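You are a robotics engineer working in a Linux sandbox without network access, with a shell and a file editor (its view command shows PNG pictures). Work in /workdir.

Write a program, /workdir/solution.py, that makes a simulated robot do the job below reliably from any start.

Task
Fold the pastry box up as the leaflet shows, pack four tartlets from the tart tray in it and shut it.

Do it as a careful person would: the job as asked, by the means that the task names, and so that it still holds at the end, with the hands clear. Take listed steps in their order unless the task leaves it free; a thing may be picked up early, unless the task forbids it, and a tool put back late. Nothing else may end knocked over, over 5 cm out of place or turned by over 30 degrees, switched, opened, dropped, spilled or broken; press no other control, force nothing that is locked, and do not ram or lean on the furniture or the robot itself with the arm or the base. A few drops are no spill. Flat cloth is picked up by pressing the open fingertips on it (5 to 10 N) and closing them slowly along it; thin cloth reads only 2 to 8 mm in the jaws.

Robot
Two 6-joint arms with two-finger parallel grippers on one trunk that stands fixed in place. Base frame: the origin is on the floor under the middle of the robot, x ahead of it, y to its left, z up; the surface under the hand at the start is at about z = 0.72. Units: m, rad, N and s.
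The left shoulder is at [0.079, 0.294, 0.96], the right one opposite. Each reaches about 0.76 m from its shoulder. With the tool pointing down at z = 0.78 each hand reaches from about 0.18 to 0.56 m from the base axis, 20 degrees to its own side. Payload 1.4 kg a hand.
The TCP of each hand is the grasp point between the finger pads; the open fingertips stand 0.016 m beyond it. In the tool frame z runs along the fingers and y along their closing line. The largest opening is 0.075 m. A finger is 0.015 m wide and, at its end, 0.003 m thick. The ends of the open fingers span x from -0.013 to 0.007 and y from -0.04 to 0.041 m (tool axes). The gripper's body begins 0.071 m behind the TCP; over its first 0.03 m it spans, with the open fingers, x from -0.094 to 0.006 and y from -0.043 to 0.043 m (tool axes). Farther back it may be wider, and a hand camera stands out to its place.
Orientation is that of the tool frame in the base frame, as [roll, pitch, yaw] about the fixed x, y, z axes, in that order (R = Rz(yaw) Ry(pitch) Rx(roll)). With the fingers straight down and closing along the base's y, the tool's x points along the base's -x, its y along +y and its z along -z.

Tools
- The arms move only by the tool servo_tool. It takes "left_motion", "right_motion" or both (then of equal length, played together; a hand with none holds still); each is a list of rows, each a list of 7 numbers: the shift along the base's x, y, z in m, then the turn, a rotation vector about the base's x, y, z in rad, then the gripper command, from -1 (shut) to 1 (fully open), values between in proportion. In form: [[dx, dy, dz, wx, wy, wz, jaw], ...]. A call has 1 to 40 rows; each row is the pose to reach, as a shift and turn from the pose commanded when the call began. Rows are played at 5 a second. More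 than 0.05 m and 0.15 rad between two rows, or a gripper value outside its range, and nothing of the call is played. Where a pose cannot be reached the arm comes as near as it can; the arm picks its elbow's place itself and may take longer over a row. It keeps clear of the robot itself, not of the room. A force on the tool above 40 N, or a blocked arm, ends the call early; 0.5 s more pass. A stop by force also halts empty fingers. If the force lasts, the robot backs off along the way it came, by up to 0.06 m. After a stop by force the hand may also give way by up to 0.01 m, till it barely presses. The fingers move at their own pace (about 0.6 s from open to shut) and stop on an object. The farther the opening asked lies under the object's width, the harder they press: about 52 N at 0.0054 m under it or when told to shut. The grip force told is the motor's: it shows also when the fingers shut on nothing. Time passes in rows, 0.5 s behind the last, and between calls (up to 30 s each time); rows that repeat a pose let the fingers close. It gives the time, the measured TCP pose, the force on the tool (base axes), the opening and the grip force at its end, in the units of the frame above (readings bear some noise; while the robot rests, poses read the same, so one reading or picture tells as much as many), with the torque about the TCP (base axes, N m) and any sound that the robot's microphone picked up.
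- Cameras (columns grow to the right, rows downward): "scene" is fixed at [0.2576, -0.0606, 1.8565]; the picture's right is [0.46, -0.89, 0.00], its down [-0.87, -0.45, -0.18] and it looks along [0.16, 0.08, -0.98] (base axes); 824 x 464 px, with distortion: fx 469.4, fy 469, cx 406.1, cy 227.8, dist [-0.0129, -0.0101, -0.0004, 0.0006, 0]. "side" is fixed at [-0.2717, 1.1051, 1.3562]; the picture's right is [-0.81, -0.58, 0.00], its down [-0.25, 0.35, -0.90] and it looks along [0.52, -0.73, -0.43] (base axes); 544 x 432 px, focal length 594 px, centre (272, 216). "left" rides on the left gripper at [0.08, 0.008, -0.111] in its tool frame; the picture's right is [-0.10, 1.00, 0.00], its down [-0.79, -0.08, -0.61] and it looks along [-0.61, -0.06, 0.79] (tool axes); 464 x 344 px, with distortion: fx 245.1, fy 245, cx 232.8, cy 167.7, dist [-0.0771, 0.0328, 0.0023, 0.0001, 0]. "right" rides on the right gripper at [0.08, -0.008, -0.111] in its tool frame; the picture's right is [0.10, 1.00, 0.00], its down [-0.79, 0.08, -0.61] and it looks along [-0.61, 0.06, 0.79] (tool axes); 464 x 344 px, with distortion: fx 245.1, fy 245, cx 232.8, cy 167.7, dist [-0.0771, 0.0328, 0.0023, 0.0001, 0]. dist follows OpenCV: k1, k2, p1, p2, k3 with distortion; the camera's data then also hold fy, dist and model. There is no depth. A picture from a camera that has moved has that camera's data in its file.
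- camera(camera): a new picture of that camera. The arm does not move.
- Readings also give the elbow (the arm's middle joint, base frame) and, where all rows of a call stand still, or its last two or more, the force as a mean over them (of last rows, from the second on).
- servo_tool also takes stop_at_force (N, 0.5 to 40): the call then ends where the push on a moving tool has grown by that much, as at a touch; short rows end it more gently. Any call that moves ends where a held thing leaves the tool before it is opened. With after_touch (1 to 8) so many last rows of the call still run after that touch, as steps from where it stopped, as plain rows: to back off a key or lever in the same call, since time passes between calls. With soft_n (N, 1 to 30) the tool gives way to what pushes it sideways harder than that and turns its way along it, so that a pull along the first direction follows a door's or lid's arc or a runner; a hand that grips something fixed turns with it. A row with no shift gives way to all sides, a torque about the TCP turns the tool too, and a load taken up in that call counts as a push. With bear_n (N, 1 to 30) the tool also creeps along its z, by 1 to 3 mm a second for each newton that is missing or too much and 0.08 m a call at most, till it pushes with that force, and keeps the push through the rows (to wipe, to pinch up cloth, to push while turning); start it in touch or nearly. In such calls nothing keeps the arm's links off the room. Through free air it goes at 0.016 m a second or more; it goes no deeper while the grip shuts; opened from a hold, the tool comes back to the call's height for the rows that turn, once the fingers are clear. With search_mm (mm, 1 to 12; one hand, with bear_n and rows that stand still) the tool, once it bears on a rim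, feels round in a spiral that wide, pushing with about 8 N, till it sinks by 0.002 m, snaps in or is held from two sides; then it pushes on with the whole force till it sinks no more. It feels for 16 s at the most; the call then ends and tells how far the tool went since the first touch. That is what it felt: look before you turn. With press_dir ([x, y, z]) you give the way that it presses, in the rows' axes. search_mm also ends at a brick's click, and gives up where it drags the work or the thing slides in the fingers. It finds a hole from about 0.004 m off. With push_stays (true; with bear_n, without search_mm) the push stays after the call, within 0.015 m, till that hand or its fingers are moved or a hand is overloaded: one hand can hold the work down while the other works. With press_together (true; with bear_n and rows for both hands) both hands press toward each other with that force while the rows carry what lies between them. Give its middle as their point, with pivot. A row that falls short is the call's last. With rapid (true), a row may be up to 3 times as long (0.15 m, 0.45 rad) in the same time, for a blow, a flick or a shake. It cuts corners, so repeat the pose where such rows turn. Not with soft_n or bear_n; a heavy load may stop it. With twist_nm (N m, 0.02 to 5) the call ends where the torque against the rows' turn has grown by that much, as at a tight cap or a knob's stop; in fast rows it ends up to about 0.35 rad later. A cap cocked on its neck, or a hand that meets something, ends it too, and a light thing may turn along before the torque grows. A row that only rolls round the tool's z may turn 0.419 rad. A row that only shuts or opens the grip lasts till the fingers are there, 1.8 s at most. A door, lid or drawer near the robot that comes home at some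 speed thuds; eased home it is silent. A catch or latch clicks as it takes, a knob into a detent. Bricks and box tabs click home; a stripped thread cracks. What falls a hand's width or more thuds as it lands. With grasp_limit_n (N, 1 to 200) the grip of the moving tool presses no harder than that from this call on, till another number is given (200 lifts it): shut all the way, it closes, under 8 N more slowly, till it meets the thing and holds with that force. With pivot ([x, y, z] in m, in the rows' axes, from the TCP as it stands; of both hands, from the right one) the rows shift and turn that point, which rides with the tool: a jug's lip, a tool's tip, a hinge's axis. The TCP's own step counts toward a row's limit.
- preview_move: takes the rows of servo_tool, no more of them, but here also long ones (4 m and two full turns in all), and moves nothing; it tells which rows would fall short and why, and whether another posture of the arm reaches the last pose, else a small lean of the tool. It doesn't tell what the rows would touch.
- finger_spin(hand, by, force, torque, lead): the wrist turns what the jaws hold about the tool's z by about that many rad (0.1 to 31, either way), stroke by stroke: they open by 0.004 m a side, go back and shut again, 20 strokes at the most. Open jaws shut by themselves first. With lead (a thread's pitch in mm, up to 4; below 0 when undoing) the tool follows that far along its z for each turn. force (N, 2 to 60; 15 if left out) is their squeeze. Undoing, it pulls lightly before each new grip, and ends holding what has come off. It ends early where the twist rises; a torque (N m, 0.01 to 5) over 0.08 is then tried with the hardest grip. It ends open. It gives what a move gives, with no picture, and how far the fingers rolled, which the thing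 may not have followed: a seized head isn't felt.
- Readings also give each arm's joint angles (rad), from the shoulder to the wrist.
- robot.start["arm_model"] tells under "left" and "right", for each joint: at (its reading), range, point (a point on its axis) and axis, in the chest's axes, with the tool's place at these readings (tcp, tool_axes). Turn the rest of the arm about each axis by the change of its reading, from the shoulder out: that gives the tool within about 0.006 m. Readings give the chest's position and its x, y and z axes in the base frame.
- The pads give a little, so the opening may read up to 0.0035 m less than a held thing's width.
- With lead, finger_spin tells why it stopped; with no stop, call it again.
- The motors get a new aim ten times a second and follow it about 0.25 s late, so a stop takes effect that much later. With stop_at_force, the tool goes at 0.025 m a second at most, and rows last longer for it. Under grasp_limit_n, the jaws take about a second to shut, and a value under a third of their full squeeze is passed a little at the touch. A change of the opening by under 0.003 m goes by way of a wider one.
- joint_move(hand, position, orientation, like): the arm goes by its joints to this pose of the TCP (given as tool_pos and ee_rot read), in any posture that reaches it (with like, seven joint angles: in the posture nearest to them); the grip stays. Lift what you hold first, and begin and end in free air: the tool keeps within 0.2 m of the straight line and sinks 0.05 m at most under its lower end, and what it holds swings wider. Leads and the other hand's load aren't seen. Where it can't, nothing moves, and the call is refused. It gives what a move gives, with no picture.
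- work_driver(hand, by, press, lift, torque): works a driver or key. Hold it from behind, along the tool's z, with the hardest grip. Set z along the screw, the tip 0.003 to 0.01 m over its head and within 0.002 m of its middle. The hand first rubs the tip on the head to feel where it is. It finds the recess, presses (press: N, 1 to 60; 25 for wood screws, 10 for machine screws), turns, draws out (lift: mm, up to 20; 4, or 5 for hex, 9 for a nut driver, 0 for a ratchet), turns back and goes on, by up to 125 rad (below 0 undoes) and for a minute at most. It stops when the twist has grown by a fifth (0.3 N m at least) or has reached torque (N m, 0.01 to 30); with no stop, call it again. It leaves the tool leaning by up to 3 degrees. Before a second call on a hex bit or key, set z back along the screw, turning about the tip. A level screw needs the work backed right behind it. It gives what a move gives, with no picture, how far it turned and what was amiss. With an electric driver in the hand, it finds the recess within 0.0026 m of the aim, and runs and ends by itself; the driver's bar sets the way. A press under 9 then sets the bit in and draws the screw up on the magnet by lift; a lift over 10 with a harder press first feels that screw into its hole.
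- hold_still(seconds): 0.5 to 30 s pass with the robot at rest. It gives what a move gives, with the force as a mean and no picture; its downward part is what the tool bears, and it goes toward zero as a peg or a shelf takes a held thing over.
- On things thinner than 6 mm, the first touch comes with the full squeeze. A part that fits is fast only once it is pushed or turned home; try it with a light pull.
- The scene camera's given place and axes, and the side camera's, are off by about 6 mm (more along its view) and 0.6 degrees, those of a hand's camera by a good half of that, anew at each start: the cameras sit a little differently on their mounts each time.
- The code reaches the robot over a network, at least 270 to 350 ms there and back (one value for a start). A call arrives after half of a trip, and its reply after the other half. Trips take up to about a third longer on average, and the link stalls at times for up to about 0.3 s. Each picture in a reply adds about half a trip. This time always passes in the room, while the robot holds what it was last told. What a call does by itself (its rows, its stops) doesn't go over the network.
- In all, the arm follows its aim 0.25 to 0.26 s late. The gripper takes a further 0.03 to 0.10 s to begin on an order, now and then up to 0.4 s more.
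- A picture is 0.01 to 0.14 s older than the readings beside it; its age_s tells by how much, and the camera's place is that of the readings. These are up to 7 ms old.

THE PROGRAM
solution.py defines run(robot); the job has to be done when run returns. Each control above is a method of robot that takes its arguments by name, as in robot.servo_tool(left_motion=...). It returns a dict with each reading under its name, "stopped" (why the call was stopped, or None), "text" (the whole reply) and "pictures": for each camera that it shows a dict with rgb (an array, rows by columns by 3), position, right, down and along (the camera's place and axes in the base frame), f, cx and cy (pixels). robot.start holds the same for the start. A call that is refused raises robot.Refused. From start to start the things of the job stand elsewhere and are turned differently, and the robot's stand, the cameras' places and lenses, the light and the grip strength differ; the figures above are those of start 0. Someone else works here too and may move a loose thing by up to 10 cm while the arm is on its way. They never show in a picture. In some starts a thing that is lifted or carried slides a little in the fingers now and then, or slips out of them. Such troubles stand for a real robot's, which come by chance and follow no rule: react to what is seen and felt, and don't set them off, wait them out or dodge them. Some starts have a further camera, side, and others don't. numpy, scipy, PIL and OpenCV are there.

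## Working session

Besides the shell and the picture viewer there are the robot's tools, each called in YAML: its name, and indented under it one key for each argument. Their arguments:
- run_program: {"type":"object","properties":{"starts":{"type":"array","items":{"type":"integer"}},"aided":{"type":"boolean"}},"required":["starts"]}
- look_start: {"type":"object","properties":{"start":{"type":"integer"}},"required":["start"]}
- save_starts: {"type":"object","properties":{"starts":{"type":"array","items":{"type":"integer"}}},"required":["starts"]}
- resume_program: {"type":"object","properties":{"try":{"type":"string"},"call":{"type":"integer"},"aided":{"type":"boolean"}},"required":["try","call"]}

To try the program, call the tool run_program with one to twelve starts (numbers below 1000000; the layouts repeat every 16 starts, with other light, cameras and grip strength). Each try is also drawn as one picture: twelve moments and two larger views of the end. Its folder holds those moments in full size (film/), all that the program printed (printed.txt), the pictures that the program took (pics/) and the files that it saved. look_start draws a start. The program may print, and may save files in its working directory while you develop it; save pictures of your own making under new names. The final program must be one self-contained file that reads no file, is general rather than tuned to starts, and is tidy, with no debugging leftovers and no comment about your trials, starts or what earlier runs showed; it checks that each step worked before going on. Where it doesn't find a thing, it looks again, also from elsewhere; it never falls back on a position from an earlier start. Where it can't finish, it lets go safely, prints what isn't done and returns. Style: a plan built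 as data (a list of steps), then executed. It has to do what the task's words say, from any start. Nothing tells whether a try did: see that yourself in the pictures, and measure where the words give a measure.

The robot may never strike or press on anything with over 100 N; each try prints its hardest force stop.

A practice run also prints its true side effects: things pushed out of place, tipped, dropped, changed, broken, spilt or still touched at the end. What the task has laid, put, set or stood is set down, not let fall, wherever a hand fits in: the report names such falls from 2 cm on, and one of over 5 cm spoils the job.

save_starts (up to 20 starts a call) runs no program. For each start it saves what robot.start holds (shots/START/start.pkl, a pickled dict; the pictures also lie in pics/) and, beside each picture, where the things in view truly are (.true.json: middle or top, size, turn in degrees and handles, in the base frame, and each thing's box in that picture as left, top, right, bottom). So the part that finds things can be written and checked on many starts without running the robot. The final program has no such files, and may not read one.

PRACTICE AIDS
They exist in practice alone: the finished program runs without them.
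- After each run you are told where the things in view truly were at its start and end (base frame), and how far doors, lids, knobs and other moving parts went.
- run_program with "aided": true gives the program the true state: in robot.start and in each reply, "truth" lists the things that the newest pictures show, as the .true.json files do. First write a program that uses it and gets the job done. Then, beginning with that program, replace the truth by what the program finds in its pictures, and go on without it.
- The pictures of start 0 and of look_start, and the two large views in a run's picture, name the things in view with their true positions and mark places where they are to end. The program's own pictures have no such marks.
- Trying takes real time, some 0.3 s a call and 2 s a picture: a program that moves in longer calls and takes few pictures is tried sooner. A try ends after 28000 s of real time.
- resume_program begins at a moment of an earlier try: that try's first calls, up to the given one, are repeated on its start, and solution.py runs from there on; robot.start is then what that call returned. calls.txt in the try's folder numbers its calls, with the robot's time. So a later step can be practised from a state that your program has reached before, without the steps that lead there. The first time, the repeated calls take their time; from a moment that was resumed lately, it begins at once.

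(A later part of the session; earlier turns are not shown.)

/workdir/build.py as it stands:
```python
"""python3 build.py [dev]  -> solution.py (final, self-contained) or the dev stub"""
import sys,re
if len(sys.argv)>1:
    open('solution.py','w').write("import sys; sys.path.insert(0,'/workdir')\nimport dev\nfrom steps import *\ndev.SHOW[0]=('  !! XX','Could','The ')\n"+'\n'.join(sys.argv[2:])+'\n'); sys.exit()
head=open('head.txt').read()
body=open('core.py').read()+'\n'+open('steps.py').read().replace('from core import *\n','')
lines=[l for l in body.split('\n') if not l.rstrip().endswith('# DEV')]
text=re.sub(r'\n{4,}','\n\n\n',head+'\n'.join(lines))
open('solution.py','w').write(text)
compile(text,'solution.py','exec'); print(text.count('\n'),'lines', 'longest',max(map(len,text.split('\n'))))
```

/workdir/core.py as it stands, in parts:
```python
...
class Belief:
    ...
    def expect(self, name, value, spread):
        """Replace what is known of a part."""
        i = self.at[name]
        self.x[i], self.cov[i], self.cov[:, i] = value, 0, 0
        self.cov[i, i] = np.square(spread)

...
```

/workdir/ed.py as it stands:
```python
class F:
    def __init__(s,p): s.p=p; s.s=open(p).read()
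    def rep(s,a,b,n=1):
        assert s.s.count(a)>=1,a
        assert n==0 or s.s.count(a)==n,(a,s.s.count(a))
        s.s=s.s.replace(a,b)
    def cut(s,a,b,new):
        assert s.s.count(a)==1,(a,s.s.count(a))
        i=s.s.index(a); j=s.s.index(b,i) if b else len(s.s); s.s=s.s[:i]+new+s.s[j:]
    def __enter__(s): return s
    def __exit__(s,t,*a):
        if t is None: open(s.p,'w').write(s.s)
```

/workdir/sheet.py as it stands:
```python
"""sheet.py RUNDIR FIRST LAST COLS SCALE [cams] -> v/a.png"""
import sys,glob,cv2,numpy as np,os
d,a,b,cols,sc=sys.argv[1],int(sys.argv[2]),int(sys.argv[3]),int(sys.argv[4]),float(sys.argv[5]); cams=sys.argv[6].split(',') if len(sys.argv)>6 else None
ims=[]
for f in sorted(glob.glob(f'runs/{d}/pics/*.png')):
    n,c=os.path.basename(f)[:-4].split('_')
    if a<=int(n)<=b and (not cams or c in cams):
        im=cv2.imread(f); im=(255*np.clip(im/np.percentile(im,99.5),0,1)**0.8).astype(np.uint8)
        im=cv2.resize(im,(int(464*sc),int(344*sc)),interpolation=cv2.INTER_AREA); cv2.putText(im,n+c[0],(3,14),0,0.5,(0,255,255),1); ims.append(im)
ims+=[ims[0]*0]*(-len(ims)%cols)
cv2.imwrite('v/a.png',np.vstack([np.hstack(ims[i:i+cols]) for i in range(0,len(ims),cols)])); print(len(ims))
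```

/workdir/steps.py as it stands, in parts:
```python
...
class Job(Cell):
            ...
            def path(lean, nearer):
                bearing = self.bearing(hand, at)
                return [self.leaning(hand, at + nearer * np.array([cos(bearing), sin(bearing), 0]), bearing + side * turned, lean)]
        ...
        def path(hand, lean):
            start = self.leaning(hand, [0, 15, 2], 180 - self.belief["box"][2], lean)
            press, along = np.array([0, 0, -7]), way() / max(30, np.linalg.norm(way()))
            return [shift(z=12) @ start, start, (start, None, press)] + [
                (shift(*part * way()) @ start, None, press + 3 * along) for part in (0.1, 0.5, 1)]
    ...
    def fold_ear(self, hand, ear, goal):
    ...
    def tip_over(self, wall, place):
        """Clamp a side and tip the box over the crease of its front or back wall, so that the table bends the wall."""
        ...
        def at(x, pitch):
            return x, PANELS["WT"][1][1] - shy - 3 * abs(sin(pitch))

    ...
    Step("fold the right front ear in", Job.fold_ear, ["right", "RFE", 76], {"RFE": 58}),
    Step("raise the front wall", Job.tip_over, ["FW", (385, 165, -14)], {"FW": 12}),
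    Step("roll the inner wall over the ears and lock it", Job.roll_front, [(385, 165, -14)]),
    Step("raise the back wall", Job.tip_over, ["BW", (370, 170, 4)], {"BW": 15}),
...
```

```bash
cd /workdir; sed -n '/def sweep/,/def fingertip/p' steps.py | grep -v "# DEV"; sed -n '/def fingertip/,/def turn_flap/p' steps.py | grep -v "# DEV"; grep -h -B1 "== step 1[01] " runs/107_start*/all.txt | grep see | cut -c1-150 | head -24
```

```text
    def sweep(self, hand, name, place, options, peak, force, seconds, gap):
        """Push a flap round its crease with a finger, and hold it there so that it takes a set.

        place(angle, gap, *option) is the leg that brings the finger to the flap, or near it, at that angle.
        """
        def path(*how):
            def pressing(angle):
                push = force * max(angle - start + 20, KEPT * angle) / 70
                return place(angle, 0, *how)._replace(push=push * self.frames(**{name: angle})[NAMES.index(name)][:3, 2])

            def above(leg):
                return leg._replace(pose=shift(z=55 - apply(leg.pose, leg.point)[2]) @ leg.pose)
            start = self.belief[name]
            first, last = place(start - 8, 11, *how), place(KEPT_HELD * peak, 10, *how)
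            back = [place(angle, 0, *how) for angle in np.linspace(peak, KEPT_HELD * peak, 4)[1:]]
            return [above(first), first, *map(pressing, np.linspace(start, peak, 2 + int((peak - start) / 15)))], [
                *back, last, above(last)]
        _, *how = self.choose(lambda *how: path(*how)[0], [(hand, *option) for option in options], 5, lambda _, *how: gap(path(*how)[0]))
        self.travel(hand, *path(*how)[0][0][:2], over=55)
        self.inspect(hand)
        there, back = path(*how)
        self.move(90, **{hand: there[:2]})
        self.move(50, **{hand: there[2:]})
        self.settle(hand, within=2)
        self.wait(seconds)
        self.move(120, **{hand: back})
        self.inspect(hand, {name: KEPT_HELD * peak}, {name: self.belief[name]})

    def fold_ear(self, hand, ear, goal):
        s, e = np.sign(PANELS[ear][3][1])

        def place(angle, gap, heading, lean):
            frames = self.frames(**{ear: angle})
            at = apply(frames[NAMES.index(ear)], (s * 98, e * 117, 0))
            return Leg(touch(frames, ear, self.leaning(hand, [*at[:2], 16], heading + s * e * (angle - 70) / 2, lean), SHUT_FINGERS, gap), 0)

        def gap(legs):
            return min(card_gap(self.frames(), apply(leg.pose, SHUT_FINGERS), [PANELS[ear][0]]).min() for leg in legs[2:]) - 6
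        toward = np.degrees(np.arctan2(-e * cos(70), s * sin(70)))
        options = [(toward + turned, lean) for lean in (0, 10, 20, 30) for turned in (0, 25, -25, 50, -50, 75, -75, 100, -100)]
        self.hold(other(hand), (0, -45 if e > 0 else 40))
        self.sweep(hand, ear, place, options, goal / KEPT_HELD, 1.3, 4, gap)

    def tip_over(self, wall, place):
        """Clamp a side and tip the box over the crease of its front or back wall, so that the table bends the wall."""
        self.let_go()
        e, place = np.sign(PANELS[wall][1][1]), self.off_tray(place)

        def tipped(angle):
            return about((0, e * 86.5, CARD / 2), x=-e * angle)

        def path(peak, side, flip, pitch, y):
            s = np.sign(PANELS[side][1][0])
            near = grip(self.frames(), side, (s * 93, y), 90 - s * (90 + pitch), flip) @ shift(-2)
            crease = apply(inverse(near), (s * 60, e * 86.5, 0))
            return [(shift(z=45) @ near, 30), (near, 30), (near, 0), near] + [
                Leg(shift(y=-e * min(angle, 32) / 4) @ tipped(angle) @ near, 0, (0, 0, -4), crease) for angle in np.linspace(0, peak, 6)]

        def gap(hand, peak, *how):
            return min(self.clearance(hand, leg.pose, tipped(angle) @ self.frames(**{wall: angle}))
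                       for leg, angle in zip(path(peak, *how)[5:], np.linspace(0, peak, 6)[1:]))
        hand, *how = self.choose(path, [(hand, peak, side, flip, -e * pitch, -e * y) for peak in (80, 72, 64, 56) for y in (0, 50)
                                        for pitch in (30, 15, 0) for side in ("LS", "RS") for hand in HANDS for flip in (1, -1)], 2, gap, place)
        self.travel(hand, path(*how)[0][0], 30, over=50)
        self.inspect(hand)
        legs = path(*how)
        self.move(60, **{hand: legs[:4]})
        self.check_hold(hand)
        self.carry(hand, place)
        self.check_hold(hand)
        self.move(80, **{hand: legs[4:]})
        self.wait(5)
        self.check_hold(hand)
        self.move(80, **{hand: legs[:2:-1]})
        self.move(100, **{hand: [legs[1], legs[1], legs[0]]})
        self.inspect(hand, {wall: 29}, {wall: 0, "WT" if wall == "FW" else "LID": 20})

    def curl_front(self, place):
        """Clamp the inner wall and the wall top together, and bend them up from the front wall, which bears on the table."""
        self.let_go()
        shy = 2.5

        def at(x, pitch):
            return x, PANELS["WT"][1][1] - shy - 3 * abs(sin(pitch))

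        def held(angle, wall, x, pitch, flip):
            return grip(self.frames(FW=wall, WT=angle - wall - 2, IW=2), "IW", at(x, pitch), pitch - 90, flip) @ shift(-2)

        def turning(peak, ahead):
            wall = self.belief["FW"]
            first = wall + self.belief["WT"] + ahead
            return [(angle, np.interp(angle, [wall + 15, max(75, first + 30)], [wall, 0])) for angle in np.linspace(first, peak, 7)]

        def path(peak, ahead, *how):
            near = held(*turning(peak, ahead)[0], *how)
            flap = grip(self.frames(), "IW", at(*how[:2]), -90, 1)
            wide = shift(*apply(flap, finger(0, 0)) - apply(near, finger(0, 0))) @ near
            return [(wide @ shift(z=-60), 30), (wide, 30), (wide, 0), near] + [
                Leg(held(angle, wall, *how), 0, (0, 0, -np.interp(angle, [45, 90], [0, 7]))) for angle, wall in turning(peak, ahead)[1:]]

        def gap(hand, peak, ahead, *how):
            pose, walls = held(peak, 0, *how), ["RS", "LS", "RFE", "LFE"]
            return min(card_gap(self.frames(), apply(pose, SHUT_FINGERS), walls).min(), self.clearance(hand, pose, self.frames(), walls))
        hand, peak, ahead, *how = self.choose(path, [
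            (hand, peak, ahead, x, pitch, flip) for peak in (125, 118, 110) for ahead in (0, 10, 20)
            for pitch, x in ((0, -10), (0, 10), (-15, 0), (15, 0), (-30, 12), (30, -12), (-40, 20), (40, -20))
            for hand in HANDS for flip in (1, -1)], 2, gap)
        self.travel(hand, path(peak, ahead, *how)[0][0], 30, over=70)
        for _ in range(3):
            self.inspect(hand)
            legs = path(peak, ahead, *how)
            self.move(60, **{hand: legs[:2]})
            self.settle(hand, within=0.8)
            self.move(60, **{hand: legs[2:4]})
            self.check_hold(hand)
            self.move(80, **{hand: legs[4:7]})
            if apply(self.pose(hand), finger(0, 0))[2] < 22:
                break
            self.move(80, **{hand: [*legs[5:2:-1], legs[1], legs[1], legs[0]]})
            self.belief.loosen("FW", 8)
            shy += 2.5
        else:
            raise Failed("the wall top does not bend")
        self.move(80, **{hand: legs[7:]})
        self.wait(6)
        self.check_hold(hand)
        rest = held(kept(peak) + 25, 25, *how)
        self.move(80, **{hand: [held(peak - 15, 5, *how), rest]})
        curled = {"FW": 18, "WT": kept(peak) - 6, "IW": 5}
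        for name, angle in curled.items():
            self.belief.expect(name, angle, 10)
        place = self.off_tray(place)
        if np.hypot(*(self.belief["box"] - place)[:2]) > 20:
            self.carry(hand, place)
        self.move(100, **{hand: [(rest, 24), rest, rest @ shift(z=-60)]})
        self.curled = True
        self.inspect(hand, curled)

    def roll_front(self, place):
        if not self.clicks:
            if not self.curled:
                self.curl_front(place)
            self.hold("left", (0, 35), 26)
            self.lock_front("right")
        if not self.clicks:
            raise Failed("the tabs did not click")
        for name, angle in LOCKED.items():
            self.belief.expect(name, angle, 1.5)

    def lock_front(self, hand):
        """Raise the front wall with one finger, tip its curled end over the ears with the other, and squeeze it home."""
        def leg(y, z, lean, jaw, push, heading, pitch):
            tip = finger(-1 if heading == 180 else 1, jaw, -1.5)
            return Leg(shift(0, y, z) @ turn(x=lean) @ tool([0, 0, 0], heading, 0, pitch, tip), jaw, (0, *push), tip)

        def behind(angle):
            wall = self.frames(FW=angle)[NAMES.index("FW")]
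            at = apply(wall, (0, -124.5, 0)) + (0, 5.4, -5.9) if angle < 48 else apply(wall, (0, -116.5, 0))
            return at[1], max(4, at[2])

        def stages(*how):
            start = self.belief["FW"]
            y, z = behind(start)
            rising = [leg(*behind(a), 42, 62, min(3.5, (a - start) / 12) * np.array([sin(a), cos(a)]), *how)
                      for a in np.linspace(start, 83, 8)]
            return [[leg(y - 62, z + 60, 42, 62, (0, 0), *how)], [leg(y - 9, z, 42, 62, (0, 0), *how)],
                    rising[:4], rising[4:5], rising[5:6], rising[6:],
                    [leg(-90, 29, 62, 62, (3, 0), *how)], [leg(-89.5, 29, 62, SPAN, (3, 0), *how)] * 3]
        _, *how = self.choose(lambda *how: sum(stages(*how), [leg(-90, 26, 0, SPAN, (0, -10), *how)]), [
            (hand, heading, pitch) for heading in (180, 0) for pitch in (0, 10, -10, 20, -20, 30, -30)], 4)
        self.travel(hand, stages(*how)[0][0].pose, 62, over=75)
        self.inspect(hand)
        _, near, *rising, over, closing = stages(*how)
        self.follow(hand, near, 7)
        for legs in rising:
            self.follow(hand, legs, 16)
        self.trim[hand] *= 0
        self.follow(hand, over, 10)
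        self.follow(hand, closing, 10)
        self.curled = self.opening(hand) < SPAN + 4
        if self.curled and self.tip_inner_wall(hand, lambda *row: leg(*row, *how)):
            self.squeeze_home(hand, lambda *row: leg(*row, *how))
        eased = self.goal[hand].pose
        self.move(80, **{hand: [eased, (eased, 50), leg(-100, 80, 10, 50, (0, 0), *how)]}, grasp_limit_n=200)
        self.inspect(hand, *[LOCKED] if self.clicks else UNLOCKED[not self.curled])

    def fingertip(self, hand):
    def fingertip(self, hand):
        return apply(self.pose(hand), self.goal[hand].point)

    def follow(self, hand, legs, limit):
        self.move(50, **{hand: legs})
        self.settle(hand, within=2, limit=limit)

    def tip_inner_wall(self, hand, leg):
        """Roll the inner finger down on the inner wall and press it into the box. Returns whether it went down.

        Ears that stand high are dragged in under it; pressing sets them lower, and easing off lets them spring back.
        The front wall must not lean in meanwhile, as that levers the ears in too.
        """
        for y, presses in (-89, (8, 11)), (-89, (8, 11, 14)), (-91, (8, 12, 16)), (-87.5, (8, 12, 16)), (-90, (8, 12, 16, 19, 22)):
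            self.follow(hand, [leg(y, 29, 38, SPAN, (3, 0))], 12)
            self.move(50, **{hand: [leg(y, 29, 22, SPAN, (1, -3)), leg(y, 29, 5, SPAN, (-1, -6))]})
            self.trim[hand][:2] = 0
            for press in presses:
                for _ in range(3):
                    height = self.fingertip(hand)[2]
                    if height < 15:
                        return True
                    jaw = np.interp(height, [18, 23, 27, 31], [16, 22, 28, SPAN])
                    self.move(50, **{hand: [leg(y, min(25, height - 4), 0, jaw, (-0.5, -press))] * 3})
                    if self.fingertip(hand)[2] > min(26, height - 1):
                        break
            if self.fingertip(hand)[2] < 21:
                return True
        return False

    def squeeze_home(self, hand, leg):
        """Squeeze the doubled wall, and slide down it with eased fingers, till its tabs click into the bottom."""
        self.trim[hand] *= 0
        for k, (squeeze, press) in enumerate([(12, 16), (12, 16), (16, 21), (8, 12), (20, 24), (14, 20)]):
            self.move(40, **{hand: [leg(-88.5, 22 if k else 8, 0, 10, (0, 0))._replace(jaw=0)] * 7}, grasp_limit_n=squeeze if k else 40)
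            self.curled = self.opening(hand) > 5
            if k and self.curled and not self.clicks:
                self.move(40, **{hand: [leg(-88.5, 12, 0, 10, (0, -press))._replace(jaw=0)] * 5})
            if self.clicks or not self.curled:
                return
            self.move(60, **{hand: [leg(-88.5, z, 0, 10, (0, 0))._replace(jaw=17) for z in (8, 8, 26)]})

    def turn_flap(self, name, panel, grips, peaks, aheads=(0,), lifts=((0, 0),), hand="left"):
166 see 0.82 RS=88~1 LFE=78~15 | box -5 1 1 y-0 t0 RS79 LS76 RFE-9 LFE81 RBE80 LBE85 
177 see 0.81 RFE=73~14 | box -4 2 1 y-0 t0 RS86 LS76 RFE80 LFE81 RBE80 LBE85 
169 see 0.86 LFE=78~15 | box 6 -2 1 y-1 t0 RS78 LS79 RFE-10 LFE73 RBE80 LBE80 
180 see 0.75 RFE=74~14 | box 6 -2 1 y-0 t0 RS81 LS79 RFE68 LFE73 RBE80 LBE80 
167 see 0.88 LFE=78~15 | box -10 -0 1 y-0 t0 RS80 LS76 RFE-10 LFE82 RBE81 LBE86 
178 see 0.76 RFE=75~14 | box -12 1 1 y0 t0 RS83 LS76 RFE84 LFE82 RBE81 LBE86 
159 see 0.92 LFE=78~15 | box 3 -6 1 y-1 t0 RS77 LS79 RFE-2 LFE81 RBE80 LBE84 
170 see 0.77 RFE=74~14 | box 1 -7 1 y-1 t0 RS78 LS79 RFE80 LFE81 RBE80 LBE84 
158 see 0.87 LFE=78~15 | box 10 -2 1 y-0 t0 RS79 LS79 RFE-10 LFE80 RBE81 LBE80 
169 see 0.73 RFE=73~14 | box 7 1 1 y-0 t0 RS82 LS79 RFE80 LFE80 RBE81 LBE80 
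161 see 0.87 RS=89~1 RFE=5~2 LFE=78~15 | box -4 0 1 y-0 t0 RS78 LS80 RFE-9 LFE76 RBE80 LBE77 
172 see 0.75 RFE=73~14 | box -4 1 1 y-0 t0 RS85 LS80 RFE83 LFE76 RBE80 LBE77 
166 see 0.83 RS=89~1 RFE=6~2 LFE=78~15 | box 3 -1 1 y-0 t0 RS79 LS80 RFE-10 LFE76 RBE80 LBE82 
177 see 0.52 RFE=75~14 | box 4 0 1 y1 t0 RS80 LS80 RFE77 LFE76 RBE80 LBE82 
164 see 0.88 LFE=78~15 | box 1 -2 1 y1 t0 RS80 LS77 RFE-10 LFE79 RBE81 LBE80 
175 see 0.63 RFE=75~15 | box 1 -1 1 y1 t0 RS80 LS77 RFE78 LFE79 RBE81 LBE80 
174 see 0.89 LFE=78~15 | box 2 -11 1 y-2 t0 RS78 LS80 RFE-8 LFE78 RBE81 LBE77 
185 see 0.80 RFE=72~14 | box 2 -10 1 y-2 t0 RS85 LS80 RFE84 LFE78 RBE81 LBE77 
158 see 0.85 RFE=2~2 LFE=78~15 | box 2 -2 1 y0 t0 RS80 LS78 RFE-11 LFE78 RBE82 LBE81 
169 see 0.80 RFE=72~14 | box 1 -0 1 y-0 t0 RS88 LS78 RFE85 LFE78 RBE82 LBE81 
186 see 0.88 RS=88~1 LFE=78~15 | box -4 2 1 y1 t0 RS79 LS77 RFE-9 LFE79 RBE83 LBE83 
197 see 0.77 RFE=72~14 | box -5 2 1 y1 t0 RS87 LS77 RFE83 LFE79 RBE83 LBE83 
171 see 0.85 RS=89~1 RFE=5~2 LFE=78~15 | box -6 -6 1 y-0 t0 RS80 LS75 RFE-11 LFE84 RBE82 LBE87 
182 see 0.83 RFE=72~14 | box -6 -5 1 y-0 t0 RS87 LS75 RFE81 LFE84 RBE82 LBE87 WT1 
```

```bash
cd /workdir; ls runs/111_start133/pics | grep png | tail -42 | tr '\n' ' '; echo; ls runs/111_start135/pics | grep png | tail -32 | tr '\n' ' '; python3 sheet.py 111_start135 150 300 6 0.62; cp v/a.png v/b.png; python3 sheet.py 111_start133 195 330 6 0.62
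```

```text
077_left.png 080_left.png 089_left.png 092_left.png 110_left.png 112_left.png 120_left.png 123_left.png 131_left.png 135_right.png 138_left.png 147_left.png 150_left.png 159_left.png 163_left.png 167_right.png 176_right.png 179_right.png 187_right.png 192_left.png 200_left.png 202_left.png 211_left.png 223_left.png 225_left.png 228_right.png 275_right.png 280_scene.png 282_left.png 284_left.png 287_right.png 328_right.png 332_scene.png 334_left.png 336_left.png 339_right.png 377_right.png 381_scene.png 383_left.png 385_left.png 388_right.png 426_right.png 
115_left.png 131_left.png 133_left.png 147_left.png 149_left.png 157_left.png 159_left.png 168_left.png 171_right.png 175_left.png 184_left.png 186_left.png 195_left.png 200_left.png 203_right.png 212_right.png 214_right.png 223_right.png 228_left.png 235_left.png 238_scene.png 240_left.png 242_left.png 250_left.png 252_scene.png 254_left.png 256_left.png 264_left.png 266_scene.png 268_left.png 270_left.png 278_left.png 30
12
```

View /workdir/v/b.png

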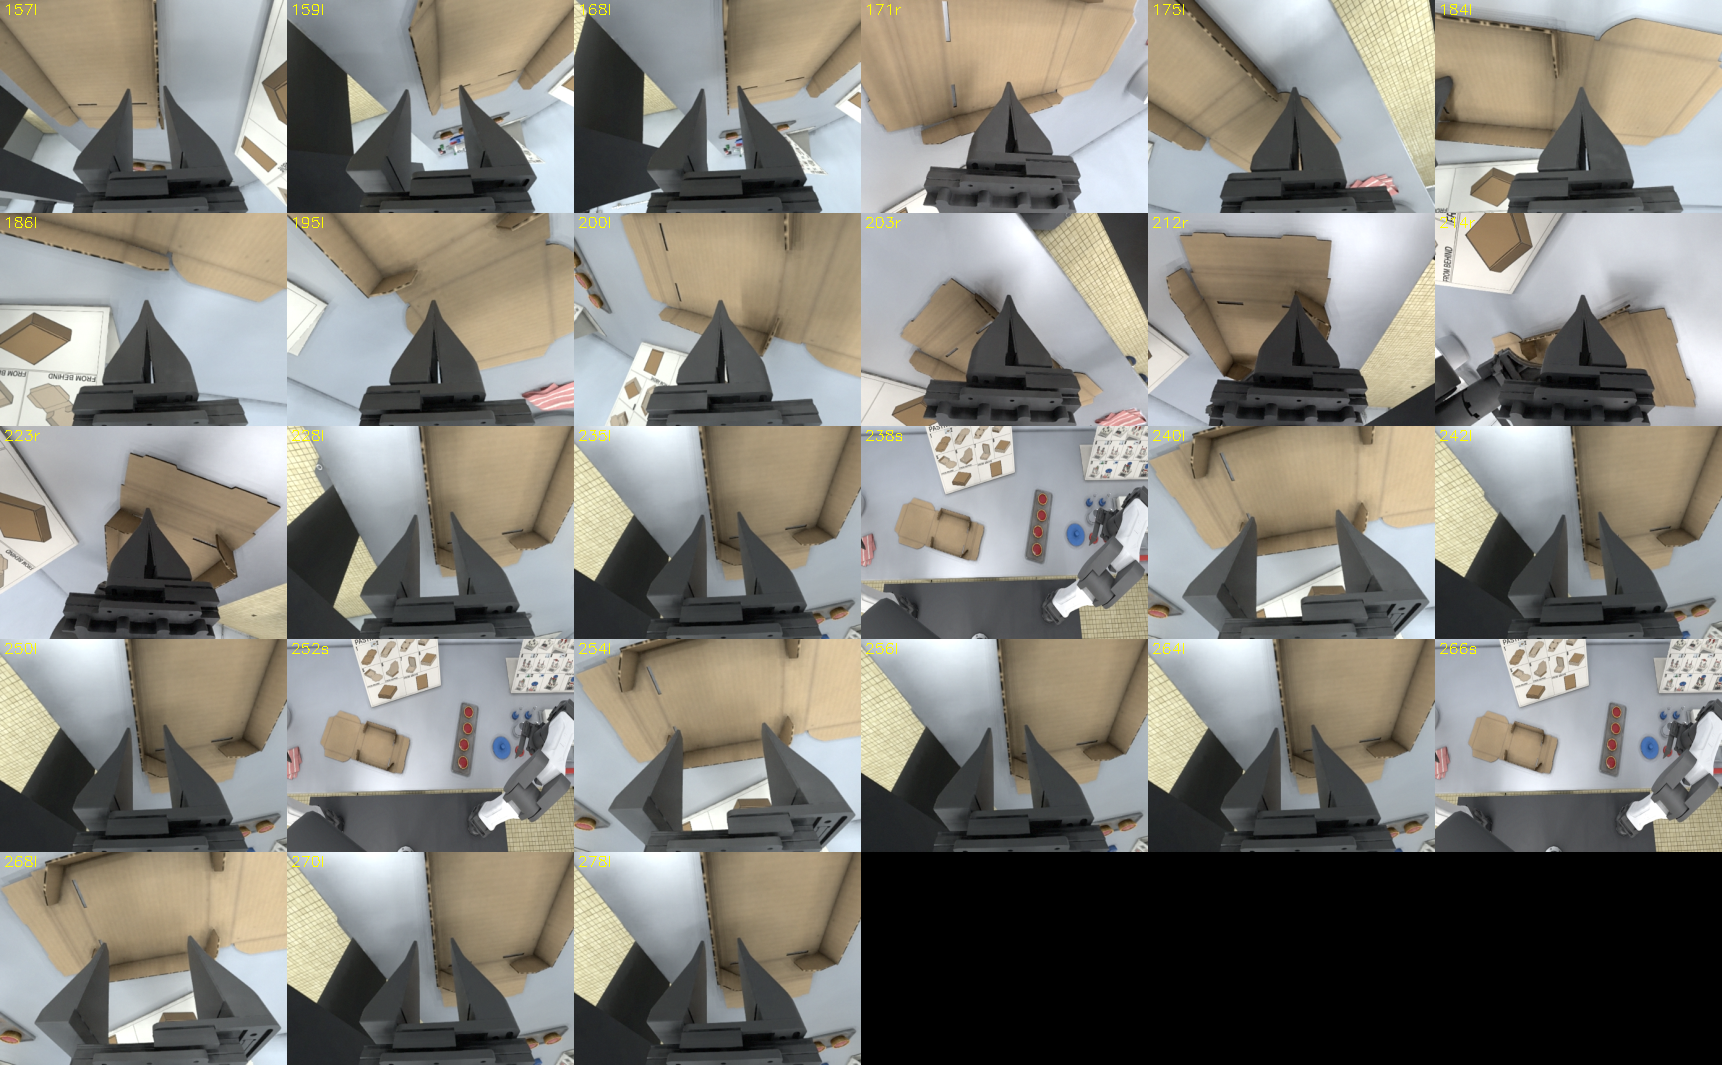

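View /workdir/v/a.png

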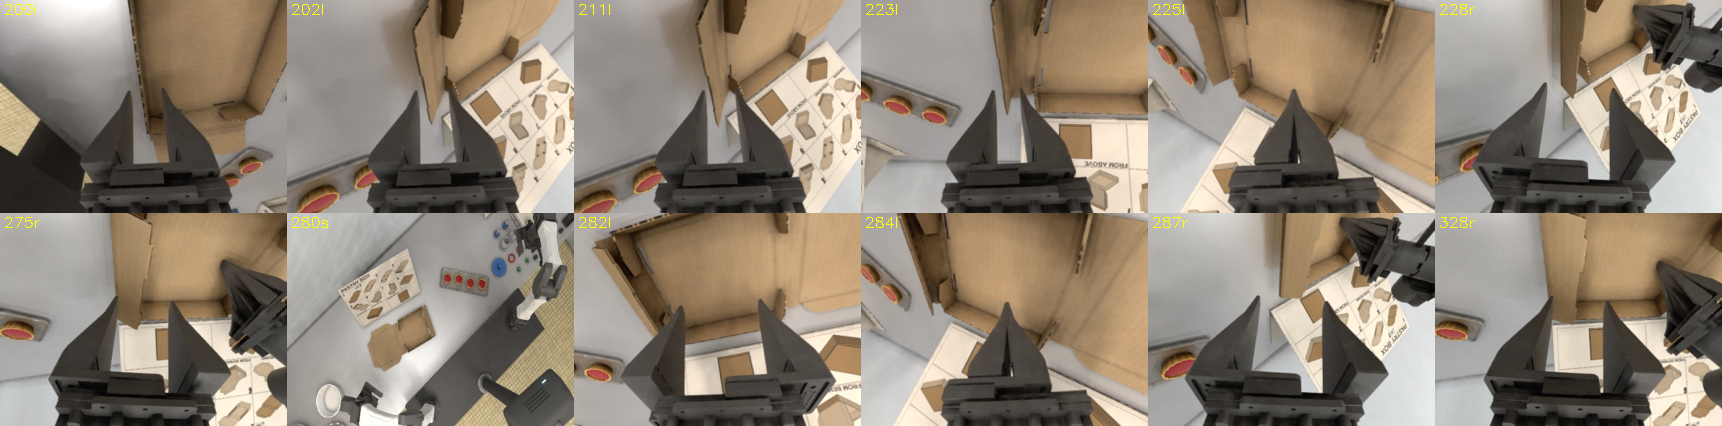

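```bash
cd /workdir; cp steps.py old/steps_v19.py; grep -n "^FRONT_EAR" core.py; cat > /tmp/e.py <<'E'
import sys; sys.path.insert(0,'/workdir')
from ed import F
with F('/workdir/steps.py') as f:
    f.rep("    def fold_ear(self, hand, ear, goal):\n","    def fold_ear(self, hand, ear, goal, along=117, height=16):\n")
    f.rep("(s * 98, e * 117, 0))","(s * 98, e * along, 0))")
    f.rep("[*at[:2], 16], heading + s * e","[*at[:2], height], heading + s * e")
    f.rep('''    def curl_front(self, place):
''','''    def raise_front(self, place):
        """Raise the front wall. If it stays down, its ears are folded further in, from lower and nearer their creases."""
        self.tip_over("FW", place)
        if self.belief["FW"] < 12:
            for ear in ("LFE", "RFE"):
                self.belief.expect(ear, 48, 10)
                self.fold_ear("right", ear, 78, 111, 12)
            self.tip_over("FW", place)

    def curl_front(self, place):
''')
    f.rep('Job.tip_over, ["FW", (385, 165, -14)], {"FW": 12})','Job.raise_front, [(385, 165, -14)], {"FW": 12})')
    f.rep('Job.roll_front, [(385, 165, -14)]),','Job.roll_front, [(385, 165, -14)], tries=7),')
E
python3 /tmp/e.py; cp steps.py /tmp/steps_final.py; sed -i 's/if self.belief\["FW"\] < 12:/if self.belief["FW"] < 1200:/' steps.py; python3 build.py dev; (timeout 100 python3 mock.py 7 2>&1 | grep -E "==|!!|Error|Traceback|Could|Try|line " | cut -c1-120 | tail -16); cp /tmp/steps_final.py steps.py; python3 build.py; python3 -c "import solution; print(len(solution.PLAN))"; diff old/solution_111.py solution.py
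```

```text
182:FRONT_EAR = [(84.5, -83), (84.5, -130), (106, -130), (117.5, -110), (117.5, -83)]
== step 6 bend ['RS', 14, 12] call 98 t0
== step 7 bend ['LS', 14, 12] call 108 t0
== step 8 fold_ear ['left', 'LBE', 80] call 123 t0
== step 9 fold_ear ['left', 'RBE', 80] call 134 t0
== step 10 fold_ear ['right', 'LFE', 78] call 150 t0
== step 11 fold_ear ['right', 'RFE', 76] call 161 t0
== step 12 raise_front [] call 203 t0
== step 13 roll_front [] call 250 t0
== step 14 tip_over ['BW'] call 262 t0
== step 15 raise_lid [] call 280 t0
== step 16 fold_wing ['RW'] call 299 t0
== step 17 fold_wing ['LW'] call 322 t0
== step 18 fold_tuck [] call 332 t0
== step 19 bring_to_tray [] call 338 t0
== step 20 pack [4] call 350 t0
== step 21 shut [] call 414 t0
1818 lines longest 162
22
1249c1249
<     def fold_ear(self, hand, ear, goal):
---
>     def fold_ear(self, hand, ear, goal, along=117, height=16):
1254,1255c1254,1255
<             at = apply(frames[NAMES.index(ear)], (s * 98, e * 117, 0))
<             return Leg(touch(frames, ear, self.leaning(hand, [*at[:2], 16], heading + s * e * (angle - 70) / 2, lean), SHUT_FINGERS, gap), 0)
---
>             at = apply(frames[NAMES.index(ear)], (s * 98, e * along, 0))
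>             return Leg(touch(frames, ear, self.leaning(hand, [*at[:2], height], heading + s * e * (angle - 70) / 2, lean), SHUT_FINGERS, gap), 0)
1297a1298,1306
>     def raise_front(self, place):
>         """Raise the front wall. If it stays down, its ears are folded further in, from lower and nearer their creases."""
>         self.tip_over("FW", place)
>         if self.belief["FW"] < 12:
>             for ear in ("LFE", "RFE"):
>                 self.belief.expect(ear, 48, 10)
>                 self.fold_ear("right", ear, 78, 111, 12)
>             self.tip_over("FW", place)
> 
1788,1789c1797,1798
<     Step("raise the front wall", Job.tip_over, ["FW", (385, 165, -14)], {"FW": 12}),
<     Step("roll the inner wall over the ears and lock it", Job.roll_front, [(385, 165, -14)]),
---
>     Step("raise the front wall", Job.raise_front, [(385, 165, -14)], {"FW": 12}),
>     Step("roll the inner wall over the ears and lock it", Job.roll_front, [(385, 165, -14)], tries=7),
```

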